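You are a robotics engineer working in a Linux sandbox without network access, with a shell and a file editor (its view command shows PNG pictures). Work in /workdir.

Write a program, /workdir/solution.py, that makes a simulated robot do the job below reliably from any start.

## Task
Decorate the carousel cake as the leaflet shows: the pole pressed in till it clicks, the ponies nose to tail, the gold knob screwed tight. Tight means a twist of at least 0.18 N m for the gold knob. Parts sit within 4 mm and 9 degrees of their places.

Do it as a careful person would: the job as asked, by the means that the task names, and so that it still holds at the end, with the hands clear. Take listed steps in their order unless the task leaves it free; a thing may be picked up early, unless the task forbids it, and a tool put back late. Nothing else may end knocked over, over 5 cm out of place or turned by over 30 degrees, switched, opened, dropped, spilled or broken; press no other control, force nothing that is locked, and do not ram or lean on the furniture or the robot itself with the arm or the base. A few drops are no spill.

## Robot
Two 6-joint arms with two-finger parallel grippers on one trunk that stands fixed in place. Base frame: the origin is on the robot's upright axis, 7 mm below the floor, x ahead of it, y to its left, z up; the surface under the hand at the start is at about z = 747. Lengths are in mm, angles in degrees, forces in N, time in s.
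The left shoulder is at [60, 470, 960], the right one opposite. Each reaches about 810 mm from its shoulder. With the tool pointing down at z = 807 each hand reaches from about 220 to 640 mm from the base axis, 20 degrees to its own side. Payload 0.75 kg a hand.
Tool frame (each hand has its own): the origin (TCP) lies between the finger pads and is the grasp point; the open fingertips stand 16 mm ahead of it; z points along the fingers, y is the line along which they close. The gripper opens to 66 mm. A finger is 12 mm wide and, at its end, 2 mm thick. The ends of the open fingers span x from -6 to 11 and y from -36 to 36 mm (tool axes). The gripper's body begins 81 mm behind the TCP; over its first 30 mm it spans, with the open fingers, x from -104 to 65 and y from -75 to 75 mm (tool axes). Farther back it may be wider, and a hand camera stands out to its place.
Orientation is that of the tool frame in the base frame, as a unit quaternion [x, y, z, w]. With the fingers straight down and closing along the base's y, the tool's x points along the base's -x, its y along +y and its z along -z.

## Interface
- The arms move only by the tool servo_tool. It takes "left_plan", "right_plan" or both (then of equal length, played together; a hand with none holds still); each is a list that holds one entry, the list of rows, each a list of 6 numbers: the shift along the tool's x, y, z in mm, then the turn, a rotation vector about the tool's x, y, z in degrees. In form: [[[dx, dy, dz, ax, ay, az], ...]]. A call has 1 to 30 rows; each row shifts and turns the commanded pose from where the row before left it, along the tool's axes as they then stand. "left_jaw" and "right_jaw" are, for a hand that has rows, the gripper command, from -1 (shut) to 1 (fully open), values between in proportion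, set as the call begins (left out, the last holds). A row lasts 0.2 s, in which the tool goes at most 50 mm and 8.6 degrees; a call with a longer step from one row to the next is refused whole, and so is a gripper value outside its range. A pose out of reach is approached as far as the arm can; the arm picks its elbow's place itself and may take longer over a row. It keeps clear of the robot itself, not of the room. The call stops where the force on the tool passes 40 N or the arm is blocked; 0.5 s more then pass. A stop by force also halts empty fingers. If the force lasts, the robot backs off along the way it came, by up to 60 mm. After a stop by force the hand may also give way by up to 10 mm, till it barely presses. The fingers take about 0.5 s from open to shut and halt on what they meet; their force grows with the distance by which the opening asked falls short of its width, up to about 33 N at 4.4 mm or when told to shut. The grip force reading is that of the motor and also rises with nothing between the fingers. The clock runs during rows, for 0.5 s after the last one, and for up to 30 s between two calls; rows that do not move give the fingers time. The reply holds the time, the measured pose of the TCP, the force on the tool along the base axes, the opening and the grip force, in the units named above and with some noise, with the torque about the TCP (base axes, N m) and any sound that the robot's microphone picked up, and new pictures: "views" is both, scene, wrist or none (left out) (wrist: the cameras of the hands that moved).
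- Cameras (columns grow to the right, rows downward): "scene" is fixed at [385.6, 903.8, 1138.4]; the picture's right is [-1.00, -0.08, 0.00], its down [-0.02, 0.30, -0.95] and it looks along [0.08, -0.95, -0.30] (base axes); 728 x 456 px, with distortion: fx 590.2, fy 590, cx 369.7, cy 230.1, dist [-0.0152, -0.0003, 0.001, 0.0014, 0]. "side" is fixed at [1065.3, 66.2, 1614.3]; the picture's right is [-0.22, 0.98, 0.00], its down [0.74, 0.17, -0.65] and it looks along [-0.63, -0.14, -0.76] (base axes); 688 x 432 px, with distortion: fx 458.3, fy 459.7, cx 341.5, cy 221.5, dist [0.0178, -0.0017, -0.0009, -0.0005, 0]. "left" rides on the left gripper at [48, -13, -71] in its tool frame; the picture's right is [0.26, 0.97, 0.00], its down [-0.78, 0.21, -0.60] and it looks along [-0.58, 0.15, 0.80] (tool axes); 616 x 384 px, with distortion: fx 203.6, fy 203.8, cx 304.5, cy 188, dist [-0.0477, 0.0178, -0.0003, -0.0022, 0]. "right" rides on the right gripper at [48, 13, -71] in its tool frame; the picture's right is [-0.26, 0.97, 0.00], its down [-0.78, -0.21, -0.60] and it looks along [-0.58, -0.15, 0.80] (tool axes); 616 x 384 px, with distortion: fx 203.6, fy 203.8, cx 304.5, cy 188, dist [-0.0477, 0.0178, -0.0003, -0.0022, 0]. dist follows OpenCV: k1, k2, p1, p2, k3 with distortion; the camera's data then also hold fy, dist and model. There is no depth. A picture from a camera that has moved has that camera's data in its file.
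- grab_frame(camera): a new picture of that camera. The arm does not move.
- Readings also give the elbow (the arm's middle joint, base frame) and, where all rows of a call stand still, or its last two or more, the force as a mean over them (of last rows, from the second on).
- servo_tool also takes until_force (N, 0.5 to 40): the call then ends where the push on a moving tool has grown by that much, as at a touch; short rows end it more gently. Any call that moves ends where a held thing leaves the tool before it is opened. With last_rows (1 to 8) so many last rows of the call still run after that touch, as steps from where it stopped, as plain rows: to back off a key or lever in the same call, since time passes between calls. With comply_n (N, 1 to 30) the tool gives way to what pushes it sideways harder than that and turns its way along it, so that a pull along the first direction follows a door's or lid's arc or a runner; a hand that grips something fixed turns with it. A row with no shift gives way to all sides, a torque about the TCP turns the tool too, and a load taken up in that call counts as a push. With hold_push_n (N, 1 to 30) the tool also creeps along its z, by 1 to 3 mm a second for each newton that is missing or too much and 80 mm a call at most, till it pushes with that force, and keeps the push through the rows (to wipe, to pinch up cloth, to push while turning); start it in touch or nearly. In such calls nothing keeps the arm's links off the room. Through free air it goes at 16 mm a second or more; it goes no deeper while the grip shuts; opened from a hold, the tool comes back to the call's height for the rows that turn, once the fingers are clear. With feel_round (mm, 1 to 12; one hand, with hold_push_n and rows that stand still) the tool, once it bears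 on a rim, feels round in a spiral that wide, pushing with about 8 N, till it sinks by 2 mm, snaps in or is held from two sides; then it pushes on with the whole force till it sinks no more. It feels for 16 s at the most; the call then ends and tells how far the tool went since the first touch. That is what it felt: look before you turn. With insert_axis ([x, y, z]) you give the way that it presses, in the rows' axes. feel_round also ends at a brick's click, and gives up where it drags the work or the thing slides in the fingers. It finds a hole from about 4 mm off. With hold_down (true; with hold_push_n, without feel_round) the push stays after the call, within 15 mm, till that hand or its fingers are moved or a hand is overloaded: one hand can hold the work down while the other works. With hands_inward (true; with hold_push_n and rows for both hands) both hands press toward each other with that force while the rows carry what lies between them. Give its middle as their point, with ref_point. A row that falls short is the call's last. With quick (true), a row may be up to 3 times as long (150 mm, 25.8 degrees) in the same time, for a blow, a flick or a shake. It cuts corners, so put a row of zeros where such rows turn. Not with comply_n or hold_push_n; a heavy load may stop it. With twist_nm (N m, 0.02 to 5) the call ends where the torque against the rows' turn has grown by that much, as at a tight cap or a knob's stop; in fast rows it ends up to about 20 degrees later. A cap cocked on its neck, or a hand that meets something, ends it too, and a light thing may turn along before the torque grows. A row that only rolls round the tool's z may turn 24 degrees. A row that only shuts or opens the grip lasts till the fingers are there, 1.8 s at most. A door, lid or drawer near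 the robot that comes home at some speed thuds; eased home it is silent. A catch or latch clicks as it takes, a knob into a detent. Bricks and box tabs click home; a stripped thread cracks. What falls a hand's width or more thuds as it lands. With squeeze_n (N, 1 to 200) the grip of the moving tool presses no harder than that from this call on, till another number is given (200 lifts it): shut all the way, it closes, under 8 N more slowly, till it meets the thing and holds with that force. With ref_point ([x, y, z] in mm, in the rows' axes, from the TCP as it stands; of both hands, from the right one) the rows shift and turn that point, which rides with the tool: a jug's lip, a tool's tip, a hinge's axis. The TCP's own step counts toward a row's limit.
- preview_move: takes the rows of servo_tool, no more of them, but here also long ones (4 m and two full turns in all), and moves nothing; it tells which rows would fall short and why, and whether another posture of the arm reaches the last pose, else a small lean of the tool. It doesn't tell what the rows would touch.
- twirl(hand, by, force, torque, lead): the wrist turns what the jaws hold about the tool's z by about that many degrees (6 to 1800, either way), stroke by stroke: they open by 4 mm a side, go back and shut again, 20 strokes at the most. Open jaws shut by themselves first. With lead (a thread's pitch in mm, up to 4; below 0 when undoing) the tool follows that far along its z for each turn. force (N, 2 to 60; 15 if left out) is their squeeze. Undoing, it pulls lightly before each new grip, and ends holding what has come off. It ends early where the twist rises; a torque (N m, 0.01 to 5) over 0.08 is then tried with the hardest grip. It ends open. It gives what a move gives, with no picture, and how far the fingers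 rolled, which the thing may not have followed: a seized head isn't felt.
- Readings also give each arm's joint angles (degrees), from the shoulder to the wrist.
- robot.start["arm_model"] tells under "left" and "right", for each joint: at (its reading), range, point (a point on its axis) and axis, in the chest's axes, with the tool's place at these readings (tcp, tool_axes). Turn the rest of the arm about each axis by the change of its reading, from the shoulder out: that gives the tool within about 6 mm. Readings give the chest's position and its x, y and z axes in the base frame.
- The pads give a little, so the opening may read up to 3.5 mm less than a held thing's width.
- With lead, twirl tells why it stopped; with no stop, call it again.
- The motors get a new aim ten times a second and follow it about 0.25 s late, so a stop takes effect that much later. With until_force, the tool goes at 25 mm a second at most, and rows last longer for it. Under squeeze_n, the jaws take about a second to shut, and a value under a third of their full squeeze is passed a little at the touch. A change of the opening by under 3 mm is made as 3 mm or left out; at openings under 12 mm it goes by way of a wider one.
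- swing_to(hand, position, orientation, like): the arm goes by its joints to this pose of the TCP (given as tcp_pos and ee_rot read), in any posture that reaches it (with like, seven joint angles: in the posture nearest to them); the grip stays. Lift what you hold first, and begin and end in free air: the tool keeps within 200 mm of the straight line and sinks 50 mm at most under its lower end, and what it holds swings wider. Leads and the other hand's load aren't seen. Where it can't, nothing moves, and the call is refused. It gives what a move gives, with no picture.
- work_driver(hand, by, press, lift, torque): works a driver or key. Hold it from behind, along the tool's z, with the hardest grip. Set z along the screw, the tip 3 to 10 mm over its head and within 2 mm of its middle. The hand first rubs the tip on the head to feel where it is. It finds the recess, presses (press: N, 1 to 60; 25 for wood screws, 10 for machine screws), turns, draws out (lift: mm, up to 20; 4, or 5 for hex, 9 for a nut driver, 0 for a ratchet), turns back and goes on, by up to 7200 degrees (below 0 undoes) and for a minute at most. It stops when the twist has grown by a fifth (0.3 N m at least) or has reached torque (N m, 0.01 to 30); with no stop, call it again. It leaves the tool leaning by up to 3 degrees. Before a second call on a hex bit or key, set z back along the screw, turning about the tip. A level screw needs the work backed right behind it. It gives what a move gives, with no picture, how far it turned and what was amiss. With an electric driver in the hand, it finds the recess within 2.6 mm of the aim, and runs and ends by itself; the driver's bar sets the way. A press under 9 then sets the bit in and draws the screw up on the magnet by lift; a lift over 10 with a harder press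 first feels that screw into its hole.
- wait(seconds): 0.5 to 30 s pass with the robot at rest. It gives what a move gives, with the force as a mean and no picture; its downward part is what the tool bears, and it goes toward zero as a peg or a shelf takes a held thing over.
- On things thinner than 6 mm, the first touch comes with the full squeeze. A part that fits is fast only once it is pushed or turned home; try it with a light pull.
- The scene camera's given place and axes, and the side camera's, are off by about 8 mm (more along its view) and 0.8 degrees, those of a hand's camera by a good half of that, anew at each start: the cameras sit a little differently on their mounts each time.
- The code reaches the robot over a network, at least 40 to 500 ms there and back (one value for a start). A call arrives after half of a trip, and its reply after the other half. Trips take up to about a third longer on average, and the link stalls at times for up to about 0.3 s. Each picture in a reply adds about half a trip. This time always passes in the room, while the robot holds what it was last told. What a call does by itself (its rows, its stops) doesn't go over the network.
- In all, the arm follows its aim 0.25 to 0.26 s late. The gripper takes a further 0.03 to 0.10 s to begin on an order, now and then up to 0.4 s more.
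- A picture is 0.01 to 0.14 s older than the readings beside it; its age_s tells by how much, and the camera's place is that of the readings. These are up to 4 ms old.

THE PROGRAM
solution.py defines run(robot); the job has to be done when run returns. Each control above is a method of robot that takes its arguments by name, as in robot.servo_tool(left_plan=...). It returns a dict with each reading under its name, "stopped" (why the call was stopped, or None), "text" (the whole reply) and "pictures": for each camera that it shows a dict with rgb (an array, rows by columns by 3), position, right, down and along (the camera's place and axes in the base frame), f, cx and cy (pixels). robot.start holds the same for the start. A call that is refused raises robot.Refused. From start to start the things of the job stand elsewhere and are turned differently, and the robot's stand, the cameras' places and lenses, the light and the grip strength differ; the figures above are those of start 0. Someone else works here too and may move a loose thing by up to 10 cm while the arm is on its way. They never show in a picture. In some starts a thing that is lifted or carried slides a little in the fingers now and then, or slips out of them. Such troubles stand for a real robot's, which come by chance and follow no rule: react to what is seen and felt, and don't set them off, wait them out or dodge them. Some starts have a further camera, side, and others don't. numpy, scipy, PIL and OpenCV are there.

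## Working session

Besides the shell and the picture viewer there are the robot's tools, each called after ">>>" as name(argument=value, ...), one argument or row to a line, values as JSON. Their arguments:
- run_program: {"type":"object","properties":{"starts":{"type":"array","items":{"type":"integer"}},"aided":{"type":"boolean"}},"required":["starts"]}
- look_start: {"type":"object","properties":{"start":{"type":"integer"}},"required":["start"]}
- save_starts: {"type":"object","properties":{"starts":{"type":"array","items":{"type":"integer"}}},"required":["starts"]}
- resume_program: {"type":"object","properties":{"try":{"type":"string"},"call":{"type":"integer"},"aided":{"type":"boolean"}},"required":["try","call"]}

Start 0 reads:
t: 0.0
left_tcp_pos: [282.8, 59.9, 1060.3]
left_ee_rot: [0.003, 1.0, 0.011, -0.006]
left_force: [-0.2, -0.8, 0.2]
left_wrist_torque: [-0.01, 0.02, 0.02]
left_grip_width: 65.9
left_grip_force: 0.1
left_joint angles: [61.5, 23.9, 0.0, 56.6, 0.0, 100.9, 61.1]
left_elbow: [144.0, 316.0, 1209.8]
right_tcp_pos: [303.6, -287.7, 1113.0]
right_ee_rot: [-0.002, 1.0, -0.005, -0.009]
right_force: [0.1, -0.4, 0.7]
right_wrist_torque: [0.03, 0.0, -0.02]
right_grip_width: 65.9
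right_grip_force: 0.0
right_joint angles: [36.7, -9.0, 0.0, 90.0, 0.1, 100.2, 36.5]
right_elbow: [70.0, -462.9, 1266.0]
chest position: [-0.1, -0.1, 960.0]
chest axes: [[1.0, 0.0003, 0.0], [-0.0003, 1.0, 0.0], [0.0, 0.0, 1.0]]
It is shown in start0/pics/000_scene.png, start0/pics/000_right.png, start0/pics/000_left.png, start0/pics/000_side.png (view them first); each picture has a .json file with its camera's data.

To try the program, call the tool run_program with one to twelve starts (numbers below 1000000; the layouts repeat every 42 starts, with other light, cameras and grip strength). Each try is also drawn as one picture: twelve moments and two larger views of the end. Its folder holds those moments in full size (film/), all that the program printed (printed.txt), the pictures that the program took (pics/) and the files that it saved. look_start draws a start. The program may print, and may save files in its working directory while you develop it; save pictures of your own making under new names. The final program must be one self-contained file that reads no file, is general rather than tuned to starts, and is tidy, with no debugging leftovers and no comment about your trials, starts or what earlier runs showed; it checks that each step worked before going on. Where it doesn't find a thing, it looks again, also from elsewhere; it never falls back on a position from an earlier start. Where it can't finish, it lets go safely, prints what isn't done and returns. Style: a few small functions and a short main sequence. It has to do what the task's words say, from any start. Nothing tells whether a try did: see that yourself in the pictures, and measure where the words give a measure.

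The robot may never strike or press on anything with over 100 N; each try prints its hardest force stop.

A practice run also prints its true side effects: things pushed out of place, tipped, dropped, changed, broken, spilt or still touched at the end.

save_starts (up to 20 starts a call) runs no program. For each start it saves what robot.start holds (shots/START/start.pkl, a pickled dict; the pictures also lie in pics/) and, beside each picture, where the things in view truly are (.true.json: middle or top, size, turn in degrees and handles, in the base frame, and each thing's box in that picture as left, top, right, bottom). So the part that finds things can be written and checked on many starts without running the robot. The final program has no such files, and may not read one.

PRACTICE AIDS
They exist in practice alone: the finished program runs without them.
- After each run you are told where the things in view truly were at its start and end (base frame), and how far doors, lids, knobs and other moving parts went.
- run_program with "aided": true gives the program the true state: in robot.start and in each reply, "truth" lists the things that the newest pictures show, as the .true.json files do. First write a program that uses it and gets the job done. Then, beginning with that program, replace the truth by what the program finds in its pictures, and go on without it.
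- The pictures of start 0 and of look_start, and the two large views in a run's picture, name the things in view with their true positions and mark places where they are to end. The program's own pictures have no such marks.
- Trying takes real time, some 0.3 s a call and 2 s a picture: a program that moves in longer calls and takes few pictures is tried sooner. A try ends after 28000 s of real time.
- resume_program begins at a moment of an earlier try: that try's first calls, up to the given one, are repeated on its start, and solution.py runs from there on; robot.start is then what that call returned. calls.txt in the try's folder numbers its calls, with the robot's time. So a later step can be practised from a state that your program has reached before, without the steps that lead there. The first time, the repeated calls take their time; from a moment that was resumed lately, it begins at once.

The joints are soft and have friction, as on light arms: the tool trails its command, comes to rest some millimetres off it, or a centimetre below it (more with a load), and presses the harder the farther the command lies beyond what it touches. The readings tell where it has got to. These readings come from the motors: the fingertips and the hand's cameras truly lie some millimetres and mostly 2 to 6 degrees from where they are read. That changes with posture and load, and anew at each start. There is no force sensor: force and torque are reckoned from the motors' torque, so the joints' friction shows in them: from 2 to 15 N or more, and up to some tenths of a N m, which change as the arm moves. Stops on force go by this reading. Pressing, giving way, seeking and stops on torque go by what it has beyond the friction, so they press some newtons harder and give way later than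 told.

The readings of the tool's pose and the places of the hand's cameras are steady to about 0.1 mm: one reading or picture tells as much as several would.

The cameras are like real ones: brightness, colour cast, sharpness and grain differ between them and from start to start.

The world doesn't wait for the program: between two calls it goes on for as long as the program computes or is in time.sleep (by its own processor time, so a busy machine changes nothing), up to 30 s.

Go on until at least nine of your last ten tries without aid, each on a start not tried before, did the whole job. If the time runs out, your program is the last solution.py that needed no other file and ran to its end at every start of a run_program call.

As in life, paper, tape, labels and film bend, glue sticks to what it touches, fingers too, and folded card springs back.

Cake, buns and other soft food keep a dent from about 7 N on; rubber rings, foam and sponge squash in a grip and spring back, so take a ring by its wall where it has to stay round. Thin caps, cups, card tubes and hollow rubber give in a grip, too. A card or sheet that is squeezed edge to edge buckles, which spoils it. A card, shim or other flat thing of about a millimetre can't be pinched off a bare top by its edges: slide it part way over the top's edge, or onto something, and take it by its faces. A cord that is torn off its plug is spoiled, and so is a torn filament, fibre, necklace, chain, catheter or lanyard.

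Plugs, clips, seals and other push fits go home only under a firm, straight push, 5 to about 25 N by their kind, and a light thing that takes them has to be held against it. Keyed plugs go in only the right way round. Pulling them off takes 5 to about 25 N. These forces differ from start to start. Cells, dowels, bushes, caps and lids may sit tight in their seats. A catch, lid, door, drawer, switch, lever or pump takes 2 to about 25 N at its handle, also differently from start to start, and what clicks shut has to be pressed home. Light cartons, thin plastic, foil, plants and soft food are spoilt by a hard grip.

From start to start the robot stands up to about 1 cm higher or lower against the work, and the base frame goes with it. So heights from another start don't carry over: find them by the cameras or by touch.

```bash
cd /workdir; ls -laR . | head -50; cat start0/pics/*.json; nproc; free -g; python3 -V; pip list 2>/dev/null
```

```text
.:
total 16
drwxr-xr-x  4 agent agent 4096 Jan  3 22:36 .
drwxr-xr-x 22 root  root  4096 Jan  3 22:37 ..
drwxr-xr-x  2 agent agent 4096 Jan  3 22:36 pics
drwxr-xr-x  3 agent agent 4096 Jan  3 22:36 start0

./pics:
total 8
drwxr-xr-x 2 agent agent 4096 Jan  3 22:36 .
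drwxr-xr-x 4 agent agent 4096 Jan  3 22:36 ..

./start0:
total 12
drwxr-xr-x 3 agent agent 4096 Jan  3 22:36 .
drwxr-xr-x 4 agent agent 4096 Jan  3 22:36 ..
drwxr-xr-x 2 agent agent 4096 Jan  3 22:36 pics

./start0/pics:
total 1524
drwxr-xr-x 2 agent agent   4096 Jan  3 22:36 .
drwxr-xr-x 3 agent agent   4096 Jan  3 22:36 ..
-rw-r--r-- 1 agent agent    273 Jan  1  1970 000_left.json
-rw-r--r-- 1 agent agent 339224 Jan  1  1970 000_left.png
-rw-r--r-- 1 agent agent    278 Jan  1  1970 000_right.json
-rw-r--r-- 1 agent agent 342365 Jan  1  1970 000_right.png
-rw-r--r-- 1 agent agent    273 Jan  1  1970 000_scene.json
-rw-r--r-- 1 agent agent 467710 Jan  1  1970 000_scene.png
-rw-r--r-- 1 agent agent    275 Jan  1  1970 000_side.json
-rw-r--r-- 1 agent agent 378488 Jan  1  1970 000_side.png
{"position": [234.8, 46.3, 1130.9], "right": [-0.2508, 0.9677, 0.0242], "down": [0.7822, 0.1879, 0.594], "along": [0.5703, 0.1679, -0.804], "f": 203.6, "cx": 304.5, "cy": 188.0, "fy": 203.8, "dist": [-0.0477, 0.0178, -0.0003, -0.0022, 0], "model": "radial", "age_s": 0.024}{"position": [257.1, -274.5, 1185.7], "right": [0.2537, 0.9672, -0.0129], "down": [0.7847, -0.198, 0.5874], "along": [0.5656, -0.1592, -0.8091], "f": 203.6, "cx": 304.5, "cy": 188.0, "fy": 203.8, "dist": [-0.0477, 0.0178, -0.0003, -0.0022, 0], "model": "radial", "age_s": 0.034}{"position": [385.6, 903.8, 1138.4], "right": [-0.9967, -0.0808, 0.0], "down": [-0.024, 0.2961, -0.9549], "along": [0.0772, -0.9517, -0.2971], "f": 590.2, "cx": 369.7, "cy": 230.1, "fy": 590.0, "dist": [-0.0152, -0.0003, 0.001, 0.0014, 0], "model": "radial", "age_s": 0.04}{"position": [1065.3, 66.2, 1614.3], "right": [-0.219, 0.9757, 0.0], "down": [0.7421, 0.1666, -0.6493], "along": [-0.6335, -0.1422, -0.7606], "f": 458.3, "cx": 341.5, "cy": 221.5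, "fy": 459.7, "dist": [0.0178, -0.0017, -0.0009, -0.0005, 0], "model": "radial", "age_s": 0.036}2
               total        used        free      shared  buff/cache   available
Mem:               3           0           3           0           0           3
Swap:              0           0           0
Python 3.13.15
```

View /workdir/start0/pics/000_scene.png

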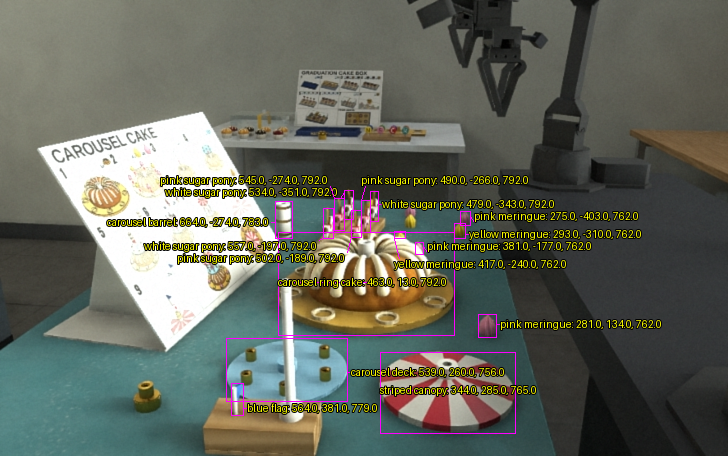

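View /workdir/start0/pics/000_right.png

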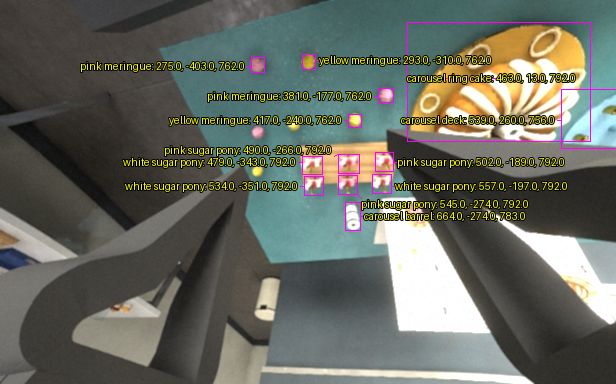

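View /workdir/start0/pics/000_left.png

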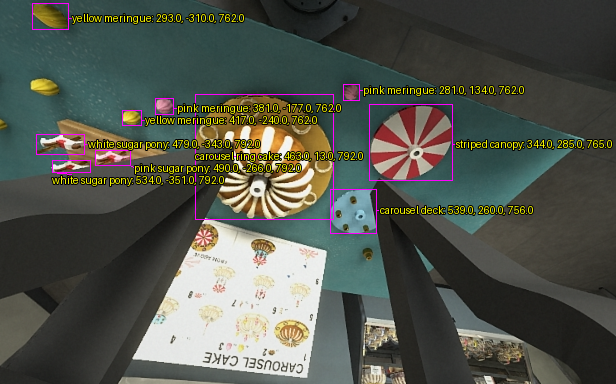

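View /workdir/start0/pics/000_side.png

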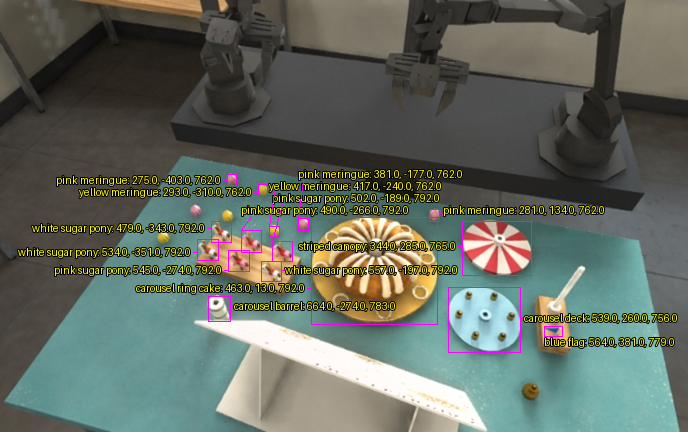

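>>> save_starts(
  starts=[0,1,2,3,4,5,6,7,8,9,10,11,12,13,14,15,16,17,18,19],
)

```text
shots/0: start.pkl, pics/000_scene.true.json, pics/000_right.true.json, pics/000_left.true.json, pics/000_side.true.json
shots/1: start.pkl, pics/000_scene.true.json, pics/000_right.true.json, pics/000_left.true.json, pics/000_side.true.json
shots/2: start.pkl, pics/000_scene.true.json, pics/000_right.true.json, pics/000_left.true.json, pics/000_side.true.json
shots/3: start.pkl, pics/000_scene.true.json, pics/000_right.true.json, pics/000_left.true.json, pics/000_side.true.json
shots/4: start.pkl, pics/000_scene.true.json, pics/000_right.true.json, pics/000_left.true.json, pics/000_side.true.json
shots/5: start.pkl, pics/000_scene.true.json, pics/000_right.true.json, pics/000_left.true.json, pics/000_side.true.json
shots/6: start.pkl, pics/000_scene.true.json, pics/000_right.true.json, pics/000_left.true.json, pics/000_side.true.json
shots/7: start.pkl, pics/000_scene.true.json, pics/000_right.true.json, pics/000_left.true.json, pics/000_side.true.json
shots/8: start.pkl, pics/000_scene.true.json, pics/000_right.true.json, pics/000_left.true.json, pics/000_side.true.json
shots/9: start.pkl, pics/000_scene.true.json, pics/000_right.true.json, pics/000_left.true.json, pics/000_side.true.json
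shots/10: start.pkl, pics/000_scene.true.json, pics/000_right.true.json, pics/000_left.true.json, pics/000_side.true.json
shots/11: start.pkl, pics/000_scene.true.json, pics/000_right.true.json, pics/000_left.true.json, pics/000_side.true.json
shots/12: start.pkl, pics/000_scene.true.json, pics/000_right.true.json, pics/000_left.true.json, pics/000_side.true.json
shots/13: start.pkl, pics/000_scene.true.json, pics/000_right.true.json, pics/000_left.true.json, pics/000_side.true.json
shots/14: start.pkl, pics/000_scene.true.json, pics/000_right.true.json, pics/000_left.true.json, pics/000_side.true.json
shots/15: start.pkl, pics/000_scene.true.json, pics/000_right.true.json, pics/000_left.true.json, pics/000_side.true.json
shots/16: start.pkl, pics/000_scene.true.json, pics/000_right.true.json, pics/000_left.true.json, pics/000_side.true.json
shots/17: start.pkl, pics/000_scene.true.json, pics/000_right.true.json, pics/000_left.true.json, pics/000_side.true.json
shots/18: start.pkl, pics/000_scene.true.json, pics/000_right.true.json, pics/000_left.true.json, pics/000_side.true.json
shots/19: start.pkl, pics/000_scene.true.json, pics/000_right.true.json, pics/000_left.true.json, pics/000_side.true.json
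```

```bash
cd /workdir; ls -R shots | head -40; cat shots/0/pics/*side*.true.json; python3 -c "
import cv2,numpy,scipy,PIL;print(cv2.__version__,numpy.__version__,scipy.__version__,PIL.__version__)
import pkgutil;print([m.name for m in pkgutil.iter_modules() if 'site-packages' in str(m.module_finder)])"; which gcc g++ cc clang
```

```text
shots:
0
1
10
11
12
13
14
15
16
17
18
19
2
3
4
5
6
7
8
9

shots/0:
pics
start.pkl

shots/0/pics:
000_left.json
000_left.png
000_left.true.json
000_right.json
000_right.png
000_right.true.json
000_scene.json
000_scene.png
000_scene.true.json
000_side.json
000_side.png
000_side.true.json

{"time_s": 0.0, "things": [{"name": "carousel ring cake", "centre": [463.0, 13.0, 792.0], "size": [284.0, 284.0, 90.0], "yaw": -93.0, "tilt": 0, "foot_top_z": [747.0, 837.0], "box": [311, 217, 437, 324]}, {"name": "carousel deck", "centre": [539.0, 260.0, 756.0], "size": [148.0, 148.0, 17.0], "yaw": -80.0, "tilt": 0, "foot_top_z": [747.0, 764.0], "box": [448, 287, 520, 352]}, {"name": "carousel barrel", "centre": [664.0, -274.0, 783.0], "size": [30.0, 30.0, 72.0], "yaw": -166.0, "tilt": 0, "foot_top_z": [747.0, 819.0], "box": [208, 296, 230, 321]}, {"name": "white sugar pony", "centre": [557.0, -197.0, 792.0], "size": [44.0, 12.0, 80.0], "yaw": -98.0, "tilt": 3, "foot_top_z": [751.0, 833.0], "box": [261, 261, 281, 281]}, {"name": "pink sugar pony", "centre": [490.0, -266.0, 792.0], "size": [44.0, 12.0, 80.0], "yaw": -98.0, "tilt": 3, "foot_top_z": [751.0, 833.0], "box": [241, 230, 261, 252]}, {"name": "white sugar pony", "centre": [534.0, -351.0, 792.0], "size": [44.0, 12.0, 80.0], "yaw": -98.0, "tilt": 3, "foot_top_z": [751.0, 833.0], "box": [197, 239, 218, 260]}, {"name": "pink sugar pony", "centre": [545.0, -274.0, 792.0], "size": [44.0, 12.0, 80.0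], "yaw": -98.0, "tilt": 3, "foot_top_z": [751.0, 833.0], "box": [228, 250, 249, 271]}, {"name": "white sugar pony", "centre": [479.0, -343.0, 792.0], "size": [44.0, 12.0, 80.0], "yaw": -98.0, "tilt": 3, "foot_top_z": [751.0, 833.0], "box": [211, 221, 231, 242]}, {"name": "pink sugar pony", "centre": [502.0, -189.0, 792.0], "size": [44.0, 12.0, 80.0], "yaw": -98.0, "tilt": 3, "foot_top_z": [751.0, 833.0], "box": [272, 241, 292, 261]}, {"name": "striped canopy", "centre": [344.0, 285.0, 765.0], "size": [156.0, 156.0, 36.0], "yaw": -89.0, "tilt": 0, "foot_top_z": [747.0, 783.0], "box": [462, 221, 531, 275]}, {"name": "blue flag", "centre": [564.0, 381.0, 779.0], "size": [30.0, 5.0, 54.0], "yaw": -89.0, "tilt": 2, "foot_top_z": [751.0, 806.0], "box": [544, 326, 562, 336]}, {"name": "pink meringue", "centre": [281.0, 134.0, 762.0], "size": [24.0, 24.0, 29.0], "yaw": 30.0, "tilt": 0, "foot_top_z": [747.0, 776.0], "box": [429, 209, 439, 221]}, {"name": "yellow meringue", "centre": [293.0, -310.0, 762.0], "size": [24.0, 24.0, 29.0], "yaw": 137.0, "tilt": 0, "foot_top_z": [747.0, 776.0], "box": [258, 184, 267, 195]}, {"name": "pink meringue", "centre": [275.0, -403.0, 762.0], "size": [24.0, 24.0, 29.0], "yaw": -35.0, "tilt": 0, "foot_top_z": [747.0, 776.0], "box": [227, 174, 236, 185]}, {"name": "yellow meringue", "centre": [417.0, -240.0, 762.0], "size": [24.0, 24.0, 29.0], "yaw": -134.0, "tilt": 0, "foot_top_z": [747.0, 776.0], "box": [269, 226, 279, 236]}, {"name": "pink meringue", "centre": [381.0, -177.0, 762.0], "size": [24.0, 24.0, 29.0], "yaw": -171.0, "tilt": 0, "foot_top_z": [747.0, 776.0], "box": [298, 218, 308, 230]}]}4.12.0 2.3.5 1.16.1 12.3.0
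['OpenGL', 'PIL', 'absl', 'etils', 'fsspec', 'glfw', 'importlib_resources', 'mujoco', 'numpy', 'scipy', 'typing_extensions', 'zipp']which: no gcc in (/usr/local/sbin:/usr/local/bin:/usr/sbin:/usr/bin:/sbin:/bin)
which: no g++ in (/usr/local/sbin:/usr/local/bin:/usr/sbin:/usr/bin:/sbin:/bin)
which: no cc in (/usr/local/sbin:/usr/local/bin:/usr/sbin:/usr/bin:/sbin:/bin)
which: no clang in (/usr/local/sbin:/usr/local/bin:/usr/sbin:/usr/bin:/sbin:/bin)
```

```bash
cd /workdir; python3 -c "
import pickle,json,glob
s=pickle.load(open('shots/0/start.pkl','rb'))
for k,v in s.items():
    if k=='pictures':
        for c,p in v.items(): print(c,{a:(b if a!='rgb' else b.shape) for a,b in p.items()})
    else: print(k,repr(v))
for i in range(20):
    seen={}
    for f in glob.glob(f'shots/{i}/pics/*.true.json'):
        for t in json.load(open(f))['things']:
            seen[(t['name'],tuple(t.get('centre',t.get('top'))))]=t
    print('---',i)
    if i<4:
      for k in sorted(seen): t=seen[k];print({a:b for a,b in t.items() if a!='box'})
    else: print(sorted(set(k[0] for k in seen)))
"
mkdir -p tmp; python3 -c "
from PIL import Image
for cam in ['scene','side']:
  for g in range(2):
    ims=[Image.open(f'shots/{i}/pics/000_{cam}.png') for i in range(g*6,g*6+6)]
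    W=max(i.width for i in ims);H=max(i.height for i in ims)
    o=Image.new('RGB',(W*2,H*3))
    for k,im in enumerate(ims): o.paste(im,(k%2*W,k//2*H))
    o.save(f'tmp/{cam}{g}.png')
"
```

```text
stopped None
text 't: 0.0\nleft_tcp_pos: [282.8, 59.9, 1060.3]\nleft_ee_rot: [0.003, 1.0, 0.011, -0.006]\nleft_force: [-0.2, -0.8, 0.2]\nleft_wrist_torque: [-0.01, 0.02, 0.02]\nleft_grip_width: 65.9\nleft_grip_force: 0.1\nleft_joint angles: [61.5, 23.9, 0.0, 56.6, 0.0, 100.9, 61.1]\nleft_elbow: [144.0, 316.0, 1209.8]\nright_tcp_pos: [303.6, -287.7, 1113.0]\nright_ee_rot: [-0.002, 1.0, -0.005, -0.009]\nright_force: [0.1, -0.4, 0.7]\nright_wrist_torque: [0.03, 0.0, -0.02]\nright_grip_width: 65.9\nright_grip_force: 0.0\nright_joint angles: [36.7, -9.0, 0.0, 90.0, 0.1, 100.2, 36.5]\nright_elbow: [70.0, -462.9, 1266.0]\nchest position: [-0.1, -0.1, 960.0]\nchest axes: [[1.0, 0.0003, 0.0], [-0.0003, 1.0, 0.0], [0.0, 0.0, 1.0]]'
t 0.0
left_tcp_pos [282.8, 59.9, 1060.3]
left_ee_rot [0.003, 1.0, 0.011, -0.006]
left_force [-0.2, -0.8, 0.2]
left_wrist_torque [-0.01, 0.02, 0.02]
left_grip_width 65.9
left_grip_force 0.1
left_joint angles [61.5, 23.9, 0.0, 56.6, 0.0, 100.9, 61.1]
left_elbow [144.0, 316.0, 1209.8]
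right_tcp_pos [303.6, -287.7, 1113.0]
right_ee_rot [-0.002, 1.0, -0.005, -0.009]
right_force [0.1, -0.4, 0.7]
right_wrist_torque [0.03, 0.0, -0.02]
right_grip_width 65.9
right_grip_force 0.0
right_joint angles [36.7, -9.0, 0.0, 90.0, 0.1, 100.2, 36.5]
right_elbow [70.0, -462.9, 1266.0]
chest position [-0.1, -0.1, 960.0]
chest axes [[1.0, 0.0003, 0.0], [-0.0003, 1.0, 0.0], [0.0, 0.0, 1.0]]
scene {'position': array([ 385.6,  903.8, 1138.4]), 'right': array([-0.9967, -0.0808,  0.    ]), 'down': array([-0.024 ,  0.2961, -0.9549]), 'along': array([ 0.0772, -0.9517, -0.2971]), 'f': 590.2, 'cx': 369.7, 'cy': 230.1, 'fy': 590.0, 'dist': array([-0.0152, -0.0003,  0.001 ,  0.0014,  0.    ]), 'model': 'radial', 'age_s': 0.04, 'rgb': (456, 728, 3)}
right {'position': array([ 257.1, -274.5, 1185.7]), 'right': array([ 0.2537,  0.9672, -0.0129]), 'down': array([ 0.7847, -0.198 ,  0.5874]), 'along': array([ 0.5656, -0.1592, -0.8091]), 'f': 203.6, 'cx': 304.5, 'cy': 188.0, 'fy': 203.8, 'dist': array([-0.0477,  0.0178, -0.0003, -0.0022,  0.    ]), 'model': 'radial', 'age_s': 0.034, 'rgb': (384, 616, 3)}
left {'position': array([ 234.8,   46.3, 1130.9]), 'right': array([-0.2508,  0.9677,  0.0242]), 'down': array([0.7822, 0.1879, 0.594 ]), 'along': array([ 0.5703,  0.1679, -0.804 ]), 'f': 203.6, 'cx': 304.5, 'cy': 188.0, 'fy': 203.8, 'dist': array([-0.0477,  0.0178, -0.0003, -0.0022,  0.    ]), 'model': 'radial', 'age_s': 0.024, 'rgb': (384, 616, 3)}
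side {'position': array([1065.3,   66.2, 1614.3]), 'right': array([-0.219 ,  0.9757,  0.    ]), 'down': array([ 0.7421,  0.1666, -0.6493]), 'along': array([-0.6335, -0.1422, -0.7606]), 'f': 458.3, 'cx': 341.5, 'cy': 221.5, 'fy': 459.7, 'dist': array([ 0.0178, -0.0017, -0.0009, -0.0005,  0.    ]), 'model': 'radial', 'age_s': 0.036, 'rgb': (432, 688, 3)}
arm_model {'left': {'at': [61.47, 23.87, 0.0, 56.63, 0.04, 100.91, 61.15], 'range': [[-175.0, 175.0], [-104.0, 70.0], [0.0, 0.0], [2.0, 178.0], [-175.0, 175.0], [-105.0, 126.0], [-175.0, 175.0]], 'point': [[60.0, 470.0, -48.0], [60.0, 470.0, 0.0], [60.0, 470.0, 0.0], [144.0, 315.5, 250.2], [238.2, 142.2, 283.3], [285.3, 55.6, 299.8], [284.0, 57.8, 195.1]], 'axis': [[0.0, 0.0, -1.0], [0.8785, 0.4777, 0.0], [0.0, 0.0, 0.0], [0.8785, 0.4777, 0.0], [-0.4711, 0.8665, -0.1651], [0.8786, 0.4776, -0.0008], [0.0124, -0.0212, 0.9997]], 'slides': [False, False, False, False, False, False, False], 'tcp': [282.9, 59.8, 100.1], 'tool_axes': [[-0.9999, 0.0048, 0.0117], [0.0051, 0.9998, 0.0211], [-0.0116, 0.0212, -0.9997]]}, 'right': {'at': [36.74, -9.0, 0.0, 89.98, 0.1, 100.19, 36.55], 'range': [[-175.0, 175.0], [-104.0, 70.0], [0.0, 0.0], [2.0, 178.0], [-175.0, 175.0], [-105.0, 126.0], [-175.0, 175.0]], 'point': [[60.0, -470.0, -48.1], [60.0, -470.0, 0.0], [60.0, -470.0, 0.0], [69.5, -462.9, 305.6], [227.8, -344.7, 337.0], [307.0, -285.7, 352.7], [305.2, -286.8, 247.9]], 'axis': [[0.0, 0.0, 1.0], [-0.5981, 0.8014, 0.0], [0.0, 0.0, 0.0], [-0.5981, 0.8014, 0.0], [0.7915, 0.5907, 0.1568], [-0.5983, 0.8012, 0.0017], [-0.0174, -0.0109, -0.9998]], 'slides': [False, False, False, False, False, False, False], 'tcp': [303.6, -287.8, 153.0], 'tool_axes': [[-0.9999, -0.0027, 0.0166], [-0.0028, 0.9999, -0.0109], [-0.0166, -0.0109, -0.9998]]}}
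--- 0
{'name': 'blue flag', 'centre': [564.0, 381.0, 779.0], 'size': [30.0, 5.0, 54.0], 'yaw': -89.0, 'tilt': 2, 'foot_top_z': [751.0, 806.0]}
{'name': 'carousel barrel', 'centre': [664.0, -274.0, 783.0], 'size': [30.0, 30.0, 72.0], 'yaw': -166.0, 'tilt': 0, 'foot_top_z': [747.0, 819.0]}
{'name': 'carousel deck', 'centre': [539.0, 260.0, 756.0], 'size': [148.0, 148.0, 17.0], 'yaw': -80.0, 'tilt': 0, 'foot_top_z': [747.0, 764.0]}
{'name': 'carousel ring cake', 'centre': [463.0, 13.0, 792.0], 'size': [284.0, 284.0, 90.0], 'yaw': -93.0, 'tilt': 0, 'foot_top_z': [747.0, 837.0]}
{'name': 'pink meringue', 'centre': [275.0, -403.0, 762.0], 'size': [24.0, 24.0, 29.0], 'yaw': -35.0, 'tilt': 0, 'foot_top_z': [747.0, 776.0]}
{'name': 'pink meringue', 'centre': [281.0, 134.0, 762.0], 'size': [24.0, 24.0, 29.0], 'yaw': 30.0, 'tilt': 0, 'foot_top_z': [747.0, 776.0]}
{'name': 'pink meringue', 'centre': [381.0, -177.0, 762.0], 'size': [24.0, 24.0, 29.0], 'yaw': -171.0, 'tilt': 0, 'foot_top_z': [747.0, 776.0]}
{'name': 'pink sugar pony', 'centre': [490.0, -266.0, 792.0], 'size': [44.0, 12.0, 80.0], 'yaw': -98.0, 'tilt': 3, 'foot_top_z': [751.0, 833.0]}
{'name': 'pink sugar pony', 'centre': [502.0, -189.0, 792.0], 'size': [44.0, 12.0, 80.0], 'yaw': -98.0, 'tilt': 3, 'foot_top_z': [751.0, 833.0]}
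{'name': 'pink sugar pony', 'centre': [545.0, -274.0, 792.0], 'size': [44.0, 12.0, 80.0], 'yaw': -98.0, 'tilt': 3, 'foot_top_z': [751.0, 833.0]}
{'name': 'striped canopy', 'centre': [344.0, 285.0, 765.0], 'size': [156.0, 156.0, 36.0], 'yaw': -89.0, 'tilt': 0, 'foot_top_z': [747.0, 783.0]}
{'name': 'white sugar pony', 'centre': [479.0, -343.0, 792.0], 'size': [44.0, 12.0, 80.0], 'yaw': -98.0, 'tilt': 3, 'foot_top_z': [751.0, 833.0]}
{'name': 'white sugar pony', 'centre': [534.0, -351.0, 792.0], 'size': [44.0, 12.0, 80.0], 'yaw': -98.0, 'tilt': 3, 'foot_top_z': [751.0, 833.0]}
{'name': 'white sugar pony', 'centre': [557.0, -197.0, 792.0], 'size': [44.0, 12.0, 80.0], 'yaw': -98.0, 'tilt': 3, 'foot_top_z': [751.0, 833.0]}
{'name': 'yellow meringue', 'centre': [293.0, -310.0, 762.0], 'size': [24.0, 24.0, 29.0], 'yaw': 137.0, 'tilt': 0, 'foot_top_z': [747.0, 776.0]}
{'name': 'yellow meringue', 'centre': [417.0, -240.0, 762.0], 'size': [24.0, 24.0, 29.0], 'yaw': -134.0, 'tilt': 0, 'foot_top_z': [747.0, 776.0]}
--- 1
{'name': 'blue flag', 'centre': [480.0, 436.0, 762.0], 'size': [30.0, 5.0, 54.0], 'yaw': -89.0, 'tilt': 2, 'foot_top_z': [734.0, 790.0]}
{'name': 'carousel barrel', 'centre': [288.0, -202.0, 766.0], 'size': [30.0, 30.0, 72.0], 'yaw': -145.0, 'tilt': 0, 'foot_top_z': [730.0, 802.0]}
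{'name': 'carousel deck', 'centre': [511.0, 268.0, 739.0], 'size': [148.0, 148.0, 17.0], 'yaw': 174.0, 'tilt': 0, 'foot_top_z': [730.0, 747.0]}
{'name': 'carousel ring cake', 'centre': [436.0, 29.0, 775.0], 'size': [284.0, 284.0, 90.0], 'yaw': -91.0, 'tilt': 0, 'foot_top_z': [730.0, 820.0]}
{'name': 'pink meringue', 'centre': [291.0, -279.0, 745.0], 'size': [24.0, 24.0, 29.0], 'yaw': -118.0, 'tilt': 0, 'foot_top_z': [730.0, 759.0]}
{'name': 'pink meringue', 'centre': [297.0, -148.0, 745.0], 'size': [24.0, 24.0, 29.0], 'yaw': -89.0, 'tilt': 0, 'foot_top_z': [730.0, 759.0]}
{'name': 'pink meringue', 'centre': [384.0, -399.0, 745.0], 'size': [24.0, 24.0, 29.0], 'yaw': -98.0, 'tilt': 0, 'foot_top_z': [730.0, 759.0]}
{'name': 'pink sugar pony', 'centre': [482.0, -176.0, 775.0], 'size': [44.0, 12.0, 80.0], 'yaw': -82.0, 'tilt': 3, 'foot_top_z': [734.0, 817.0]}
{'name': 'pink sugar pony', 'centre': [494.0, -254.0, 775.0], 'size': [44.0, 12.0, 80.0], 'yaw': -82.0, 'tilt': 3, 'foot_top_z': [734.0, 817.0]}
{'name': 'pink sugar pony', 'centre': [549.0, -246.0, 775.0], 'size': [44.0, 12.0, 80.0], 'yaw': -82.0, 'tilt': 3, 'foot_top_z': [734.0, 817.0]}
{'name': 'striped canopy', 'centre': [330.0, 290.0, 748.0], 'size': [156.0, 156.0, 36.0], 'yaw': -89.0, 'tilt': 0, 'foot_top_z': [730.0, 766.0]}
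{'name': 'white sugar pony', 'centre': [505.0, -331.0, 775.0], 'size': [44.0, 12.0, 80.0], 'yaw': -82.0, 'tilt': 3, 'foot_top_z': [734.0, 817.0]}
{'name': 'white sugar pony', 'centre': [538.0, -168.0, 775.0], 'size': [44.0, 12.0, 80.0], 'yaw': -82.0, 'tilt': 3, 'foot_top_z': [734.0, 817.0]}
{'name': 'white sugar pony', 'centre': [560.0, -323.0, 775.0], 'size': [44.0, 12.0, 80.0], 'yaw': -82.0, 'tilt': 3, 'foot_top_z': [734.0, 817.0]}
{'name': 'yellow meringue', 'centre': [347.0, -198.0, 745.0], 'size': [24.0, 24.0, 29.0], 'yaw': 53.0, 'tilt': 0, 'foot_top_z': [730.0, 759.0]}
{'name': 'yellow meringue', 'centre': [423.0, -203.0, 745.0], 'size': [24.0, 24.0, 29.0], 'yaw': 35.0, 'tilt': 0, 'foot_top_z': [730.0, 759.0]}
--- 2
{'name': 'blue flag', 'centre': [579.0, 192.0, 779.0], 'size': [30.0, 5.0, 54.0], 'yaw': -113.0, 'tilt': 2, 'foot_top_z': [752.0, 807.0]}
{'name': 'carousel barrel', 'centre': [594.0, -609.0, 784.0], 'size': [30.0, 30.0, 72.0], 'yaw': -31.0, 'tilt': 0, 'foot_top_z': [748.0, 820.0]}
{'name': 'carousel deck', 'centre': [583.0, 57.0, 756.0], 'size': [148.0, 148.0, 17.0], 'yaw': -83.0, 'tilt': 0, 'foot_top_z': [748.0, 765.0]}
{'name': 'carousel ring cake', 'centre': [473.0, -195.0, 793.0], 'size': [284.0, 284.0, 90.0], 'yaw': -96.0, 'tilt': 0, 'foot_top_z': [748.0, 838.0]}
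{'name': 'pink meringue', 'centre': [294.0, -380.0, 762.0], 'size': [24.0, 24.0, 29.0], 'yaw': -116.0, 'tilt': 0, 'foot_top_z': [748.0, 777.0]}
{'name': 'pink meringue', 'centre': [436.0, -684.0, 762.0], 'size': [24.0, 24.0, 29.0], 'yaw': -103.0, 'tilt': 0, 'foot_top_z': [748.0, 777.0]}
{'name': 'pink meringue', 'centre': [490.0, -687.0, 762.0], 'size': [24.0, 24.0, 29.0], 'yaw': 95.0, 'tilt': 0, 'foot_top_z': [748.0, 777.0]}
{'name': 'pink sugar pony', 'centre': [461.0, -480.0, 793.0], 'size': [44.0, 12.0, 80.0], 'yaw': -92.0, 'tilt': 3, 'foot_top_z': [751.0, 834.0]}
{'name': 'pink sugar pony', 'centre': [464.0, -402.0, 793.0], 'size': [44.0, 12.0, 80.0], 'yaw': -92.0, 'tilt': 3, 'foot_top_z': [751.0, 834.0]}
{'name': 'pink sugar pony', 'centre': [517.0, -482.0, 793.0], 'size': [44.0, 12.0, 80.0], 'yaw': -92.0, 'tilt': 3, 'foot_top_z': [751.0, 834.0]}
{'name': 'striped canopy', 'centre': [380.0, 114.0, 766.0], 'size': [156.0, 156.0, 36.0], 'yaw': -81.0, 'tilt': 0, 'foot_top_z': [748.0, 784.0]}
{'name': 'white sugar pony', 'centre': [459.0, -558.0, 793.0], 'size': [44.0, 12.0, 80.0], 'yaw': -92.0, 'tilt': 3, 'foot_top_z': [751.0, 834.0]}
{'name': 'white sugar pony', 'centre': [514.0, -560.0, 793.0], 'size': [44.0, 12.0, 80.0], 'yaw': -92.0, 'tilt': 3, 'foot_top_z': [751.0, 834.0]}
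{'name': 'white sugar pony', 'centre': [520.0, -404.0, 793.0], 'size': [44.0, 12.0, 80.0], 'yaw': -92.0, 'tilt': 3, 'foot_top_z': [751.0, 834.0]}
{'name': 'yellow meringue', 'centre': [288.0, -90.0, 762.0], 'size': [24.0, 24.0, 29.0], 'yaw': 157.0, 'tilt': 0, 'foot_top_z': [748.0, 777.0]}
{'name': 'yellow meringue', 'centre': [346.0, -402.0, 762.0], 'size': [24.0, 24.0, 29.0], 'yaw': 100.0, 'tilt': 0, 'foot_top_z': [748.0, 777.0]}
--- 3
{'name': 'blue flag', 'centre': [402.0, 449.0, 779.0], 'size': [30.0, 5.0, 54.0], 'yaw': -68.0, 'tilt': 2, 'foot_top_z': [751.0, 807.0]}
{'name': 'carousel barrel', 'centre': [697.0, -395.0, 783.0], 'size': [30.0, 30.0, 72.0], 'yaw': -84.0, 'tilt': 0, 'foot_top_z': [747.0, 819.0]}
{'name': 'carousel deck', 'centre': [520.0, 306.0, 756.0], 'size': [148.0, 148.0, 17.0], 'yaw': -73.0, 'tilt': 0, 'foot_top_z': [747.0, 764.0]}
{'name': 'carousel ring cake', 'centre': [458.0, 52.0, 792.0], 'size': [284.0, 284.0, 90.0], 'yaw': -87.0, 'tilt': 0, 'foot_top_z': [747.0, 837.0]}
{'name': 'pink meringue', 'centre': [283.0, -387.0, 762.0], 'size': [24.0, 24.0, 29.0], 'yaw': 44.0, 'tilt': 0, 'foot_top_z': [747.0, 776.0]}
{'name': 'pink meringue', 'centre': [414.0, -284.0, 762.0], 'size': [24.0, 24.0, 29.0], 'yaw': 89.0, 'tilt': 0, 'foot_top_z': [747.0, 776.0]}
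{'name': 'pink meringue', 'centre': [443.0, -385.0, 762.0], 'size': [24.0, 24.0, 29.0], 'yaw': 180.0, 'tilt': 0, 'foot_top_z': [747.0, 776.0]}
{'name': 'pink sugar pony', 'centre': [521.0, -221.0, 792.0], 'size': [44.0, 12.0, 80.0], 'yaw': -94.0, 'tilt': 3, 'foot_top_z': [751.0, 834.0]}
{'name': 'pink sugar pony', 'centre': [526.0, -143.0, 792.0], 'size': [44.0, 12.0, 80.0], 'yaw': -94.0, 'tilt': 3, 'foot_top_z': [751.0, 834.0]}
{'name': 'pink sugar pony', 'centre': [576.0, -224.0, 792.0], 'size': [44.0, 12.0, 80.0], 'yaw': -94.0, 'tilt': 3, 'foot_top_z': [751.0, 834.0]}
{'name': 'striped canopy', 'centre': [325.0, 296.0, 765.0], 'size': [156.0, 156.0, 36.0], 'yaw': -86.0, 'tilt': 0, 'foot_top_z': [747.0, 783.0]}
{'name': 'white sugar pony', 'centre': [516.0, -299.0, 792.0], 'size': [44.0, 12.0, 80.0], 'yaw': -94.0, 'tilt': 3, 'foot_top_z': [751.0, 834.0]}
{'name': 'white sugar pony', 'centre': [571.0, -302.0, 792.0], 'size': [44.0, 12.0, 80.0], 'yaw': -94.0, 'tilt': 3, 'foot_top_z': [751.0, 834.0]}
{'name': 'white sugar pony', 'centre': [582.0, -147.0, 792.0], 'size': [44.0, 12.0, 80.0], 'yaw': -94.0, 'tilt': 3, 'foot_top_z': [751.0, 834.0]}
{'name': 'yellow meringue', 'centre': [258.0, -30.0, 762.0], 'size': [24.0, 24.0, 29.0], 'yaw': 52.0, 'tilt': 0, 'foot_top_z': [747.0, 776.0]}
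{'name': 'yellow meringue', 'centre': [441.0, -169.0, 762.0], 'size': [24.0, 24.0, 29.0], 'yaw': -134.0, 'tilt': 0, 'foot_top_z': [747.0, 776.0]}
--- 4
['blue flag', 'carousel barrel', 'carousel deck', 'carousel ring cake', 'pink meringue', 'pink sugar pony', 'striped canopy', 'white sugar pony', 'yellow meringue']
--- 5
['blue flag', 'carousel barrel', 'carousel deck', 'carousel ring cake', 'pink meringue', 'pink sugar pony', 'striped canopy', 'white sugar pony', 'yellow meringue']
--- 6
['blue flag', 'carousel barrel', 'carousel deck', 'carousel ring cake', 'pink meringue', 'pink sugar pony', 'striped canopy', 'white sugar pony', 'yellow meringue']
--- 7
['blue flag', 'carousel barrel', 'carousel deck', 'carousel ring cake', 'pink meringue', 'pink sugar pony', 'striped canopy', 'white sugar pony', 'yellow meringue']
--- 8
['blue flag', 'carousel barrel', 'carousel deck', 'carousel ring cake', 'pink meringue', 'pink sugar pony', 'striped canopy', 'white sugar pony', 'yellow meringue']
--- 9
['blue flag', 'carousel barrel', 'carousel deck', 'carousel ring cake', 'pink meringue', 'pink sugar pony', 'striped canopy', 'white sugar pony', 'yellow meringue']
--- 10
['blue flag', 'carousel barrel', 'carousel deck', 'carousel ring cake', 'pink meringue', 'pink sugar pony', 'striped canopy', 'white sugar pony', 'yellow meringue']
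--- 11
['blue flag', 'carousel barrel', 'carousel deck', 'carousel ring cake', 'pink meringue', 'pink sugar pony', 'striped canopy', 'white sugar pony', 'yellow meringue']
--- 12
['blue flag', 'carousel barrel', 'carousel deck', 'carousel ring cake', 'pink meringue', 'pink sugar pony', 'striped canopy', 'white sugar pony', 'yellow meringue']
--- 13
['blue flag', 'carousel barrel', 'carousel deck', 'carousel ring cake', 'pink meringue', 'pink sugar pony', 'striped canopy', 'white sugar pony', 'yellow meringue']
--- 14
['blue flag', 'carousel barrel', 'carousel deck', 'carousel ring cake', 'pink meringue', 'pink sugar pony', 'striped canopy', 'white sugar pony', 'yellow meringue']
--- 15
['blue flag', 'carousel barrel', 'carousel deck', 'carousel ring cake', 'pink meringue', 'pink sugar pony', 'striped canopy', 'white sugar pony', 'yellow meringue']
--- 16
['blue flag', 'carousel barrel', 'carousel deck', 'carousel ring cake', 'pink meringue', 'pink sugar pony', 'striped canopy', 'white sugar pony', 'yellow meringue']
--- 17
['blue flag', 'carousel barrel', 'carousel deck', 'carousel ring cake', 'pink meringue', 'pink sugar pony', 'striped canopy', 'white sugar pony', 'yellow meringue']
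--- 18
['blue flag', 'carousel barrel', 'carousel deck', 'carousel ring cake', 'pink meringue', 'pink sugar pony', 'striped canopy', 'white sugar pony', 'yellow meringue']
--- 19
['blue flag', 'carousel barrel', 'carousel deck', 'carousel ring cake', 'pink meringue', 'pink sugar pony', 'striped canopy', 'white sugar pony', 'yellow meringue']
```

View /workdir/tmp/scene0.png

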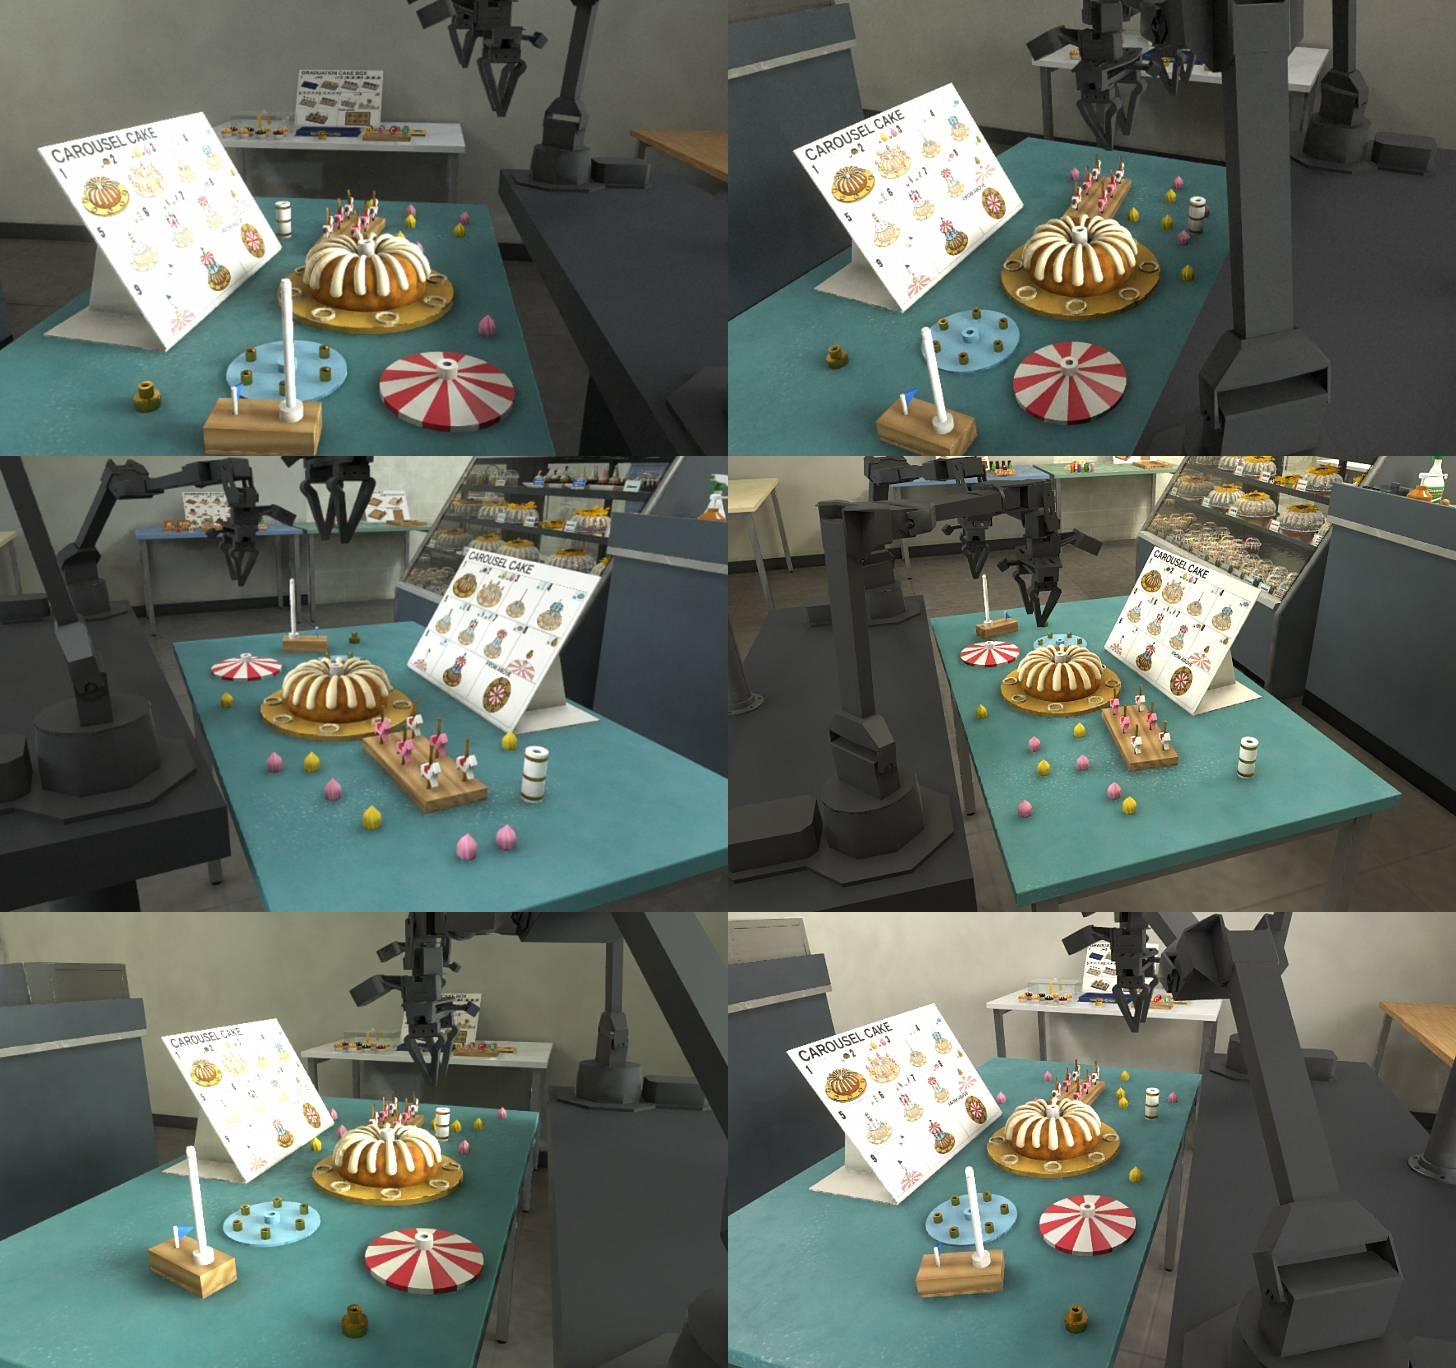

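View /workdir/tmp/side0.png

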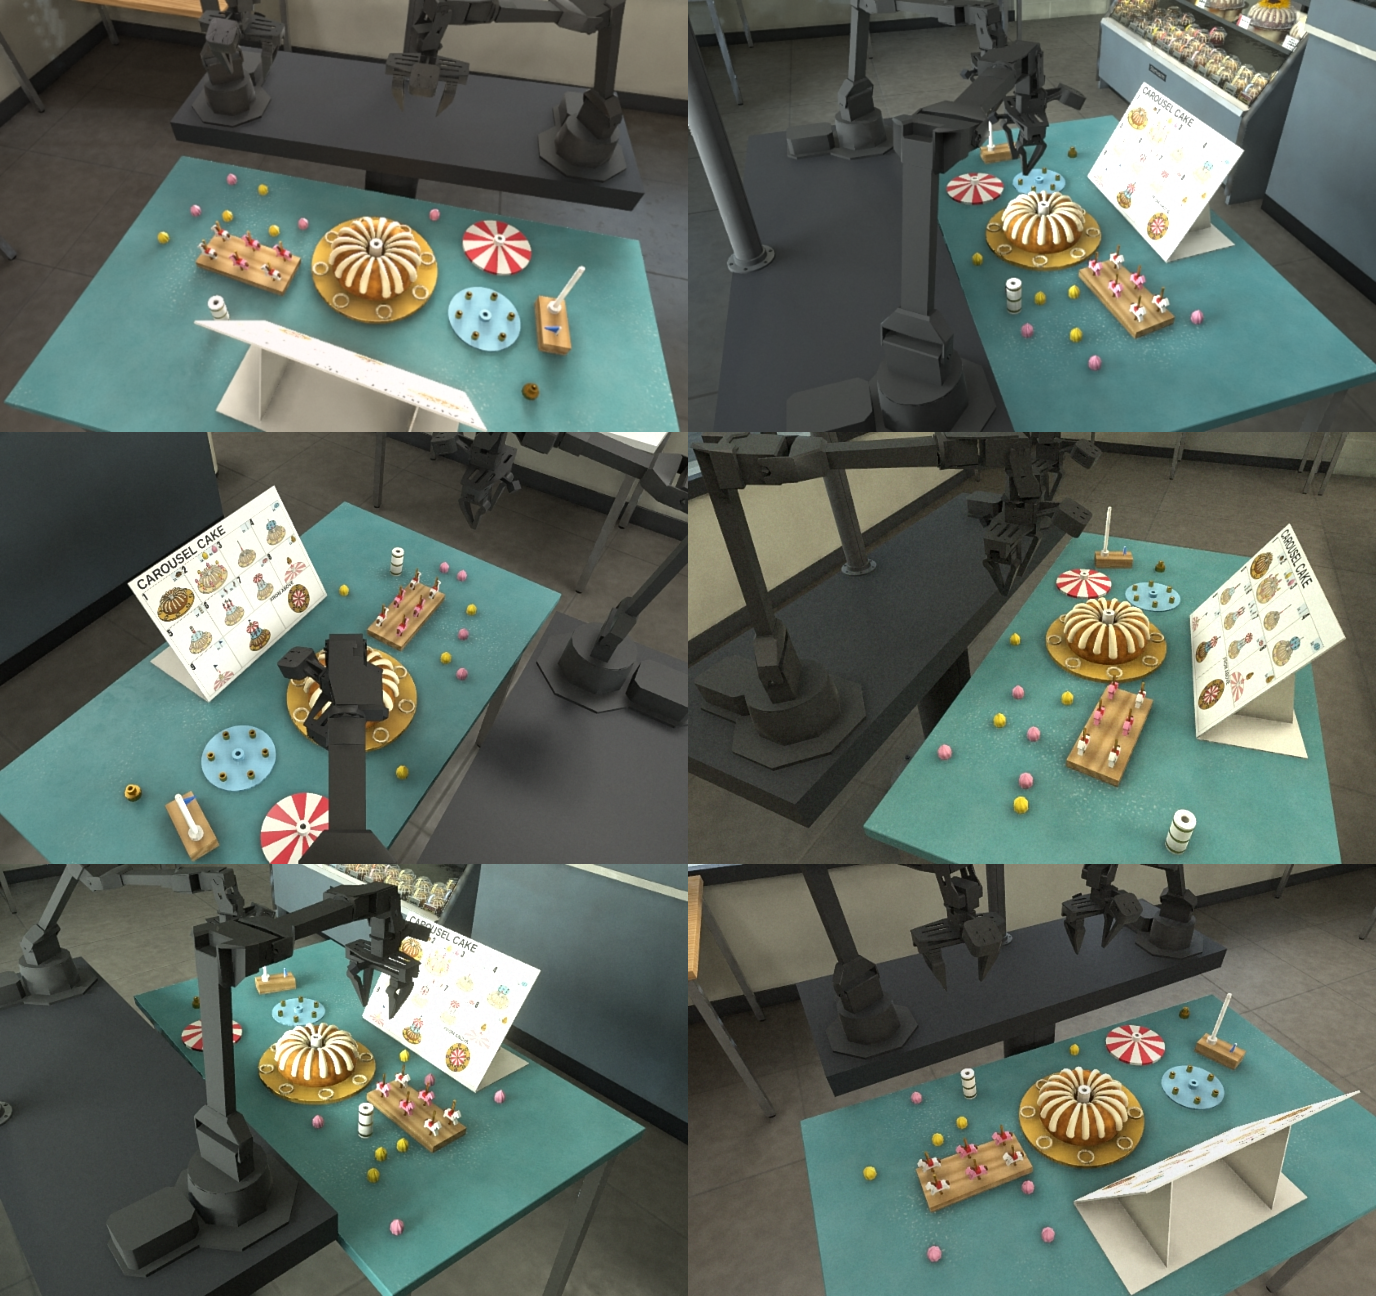

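>>> save_starts(
  starts=[20,21,22,23,24,25,26,27,28,29],
)

```text
shots/20: start.pkl, pics/000_scene.true.json, pics/000_right.true.json, pics/000_left.true.json, pics/000_side.true.json
shots/21: start.pkl, pics/000_scene.true.json, pics/000_right.true.json, pics/000_left.true.json, pics/000_side.true.json
shots/22: start.pkl, pics/000_scene.true.json, pics/000_right.true.json, pics/000_left.true.json, pics/000_side.true.json
shots/23: start.pkl, pics/000_scene.true.json, pics/000_right.true.json, pics/000_left.true.json, pics/000_side.true.json
shots/24: start.pkl, pics/000_scene.true.json, pics/000_right.true.json, pics/000_left.true.json, pics/000_side.true.json
shots/25: start.pkl, pics/000_scene.true.json, pics/000_right.true.json, pics/000_left.true.json, pics/000_side.true.json
shots/26: start.pkl, pics/000_scene.true.json, pics/000_right.true.json, pics/000_left.true.json, pics/000_side.true.json
shots/27: start.pkl, pics/000_scene.true.json, pics/000_right.true.json, pics/000_left.true.json, pics/000_side.true.json
shots/28: start.pkl, pics/000_scene.true.json, pics/000_right.true.json, pics/000_left.true.json, pics/000_side.true.json
shots/29: start.pkl, pics/000_scene.true.json, pics/000_right.true.json, pics/000_left.true.json, pics/000_side.true.json
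```

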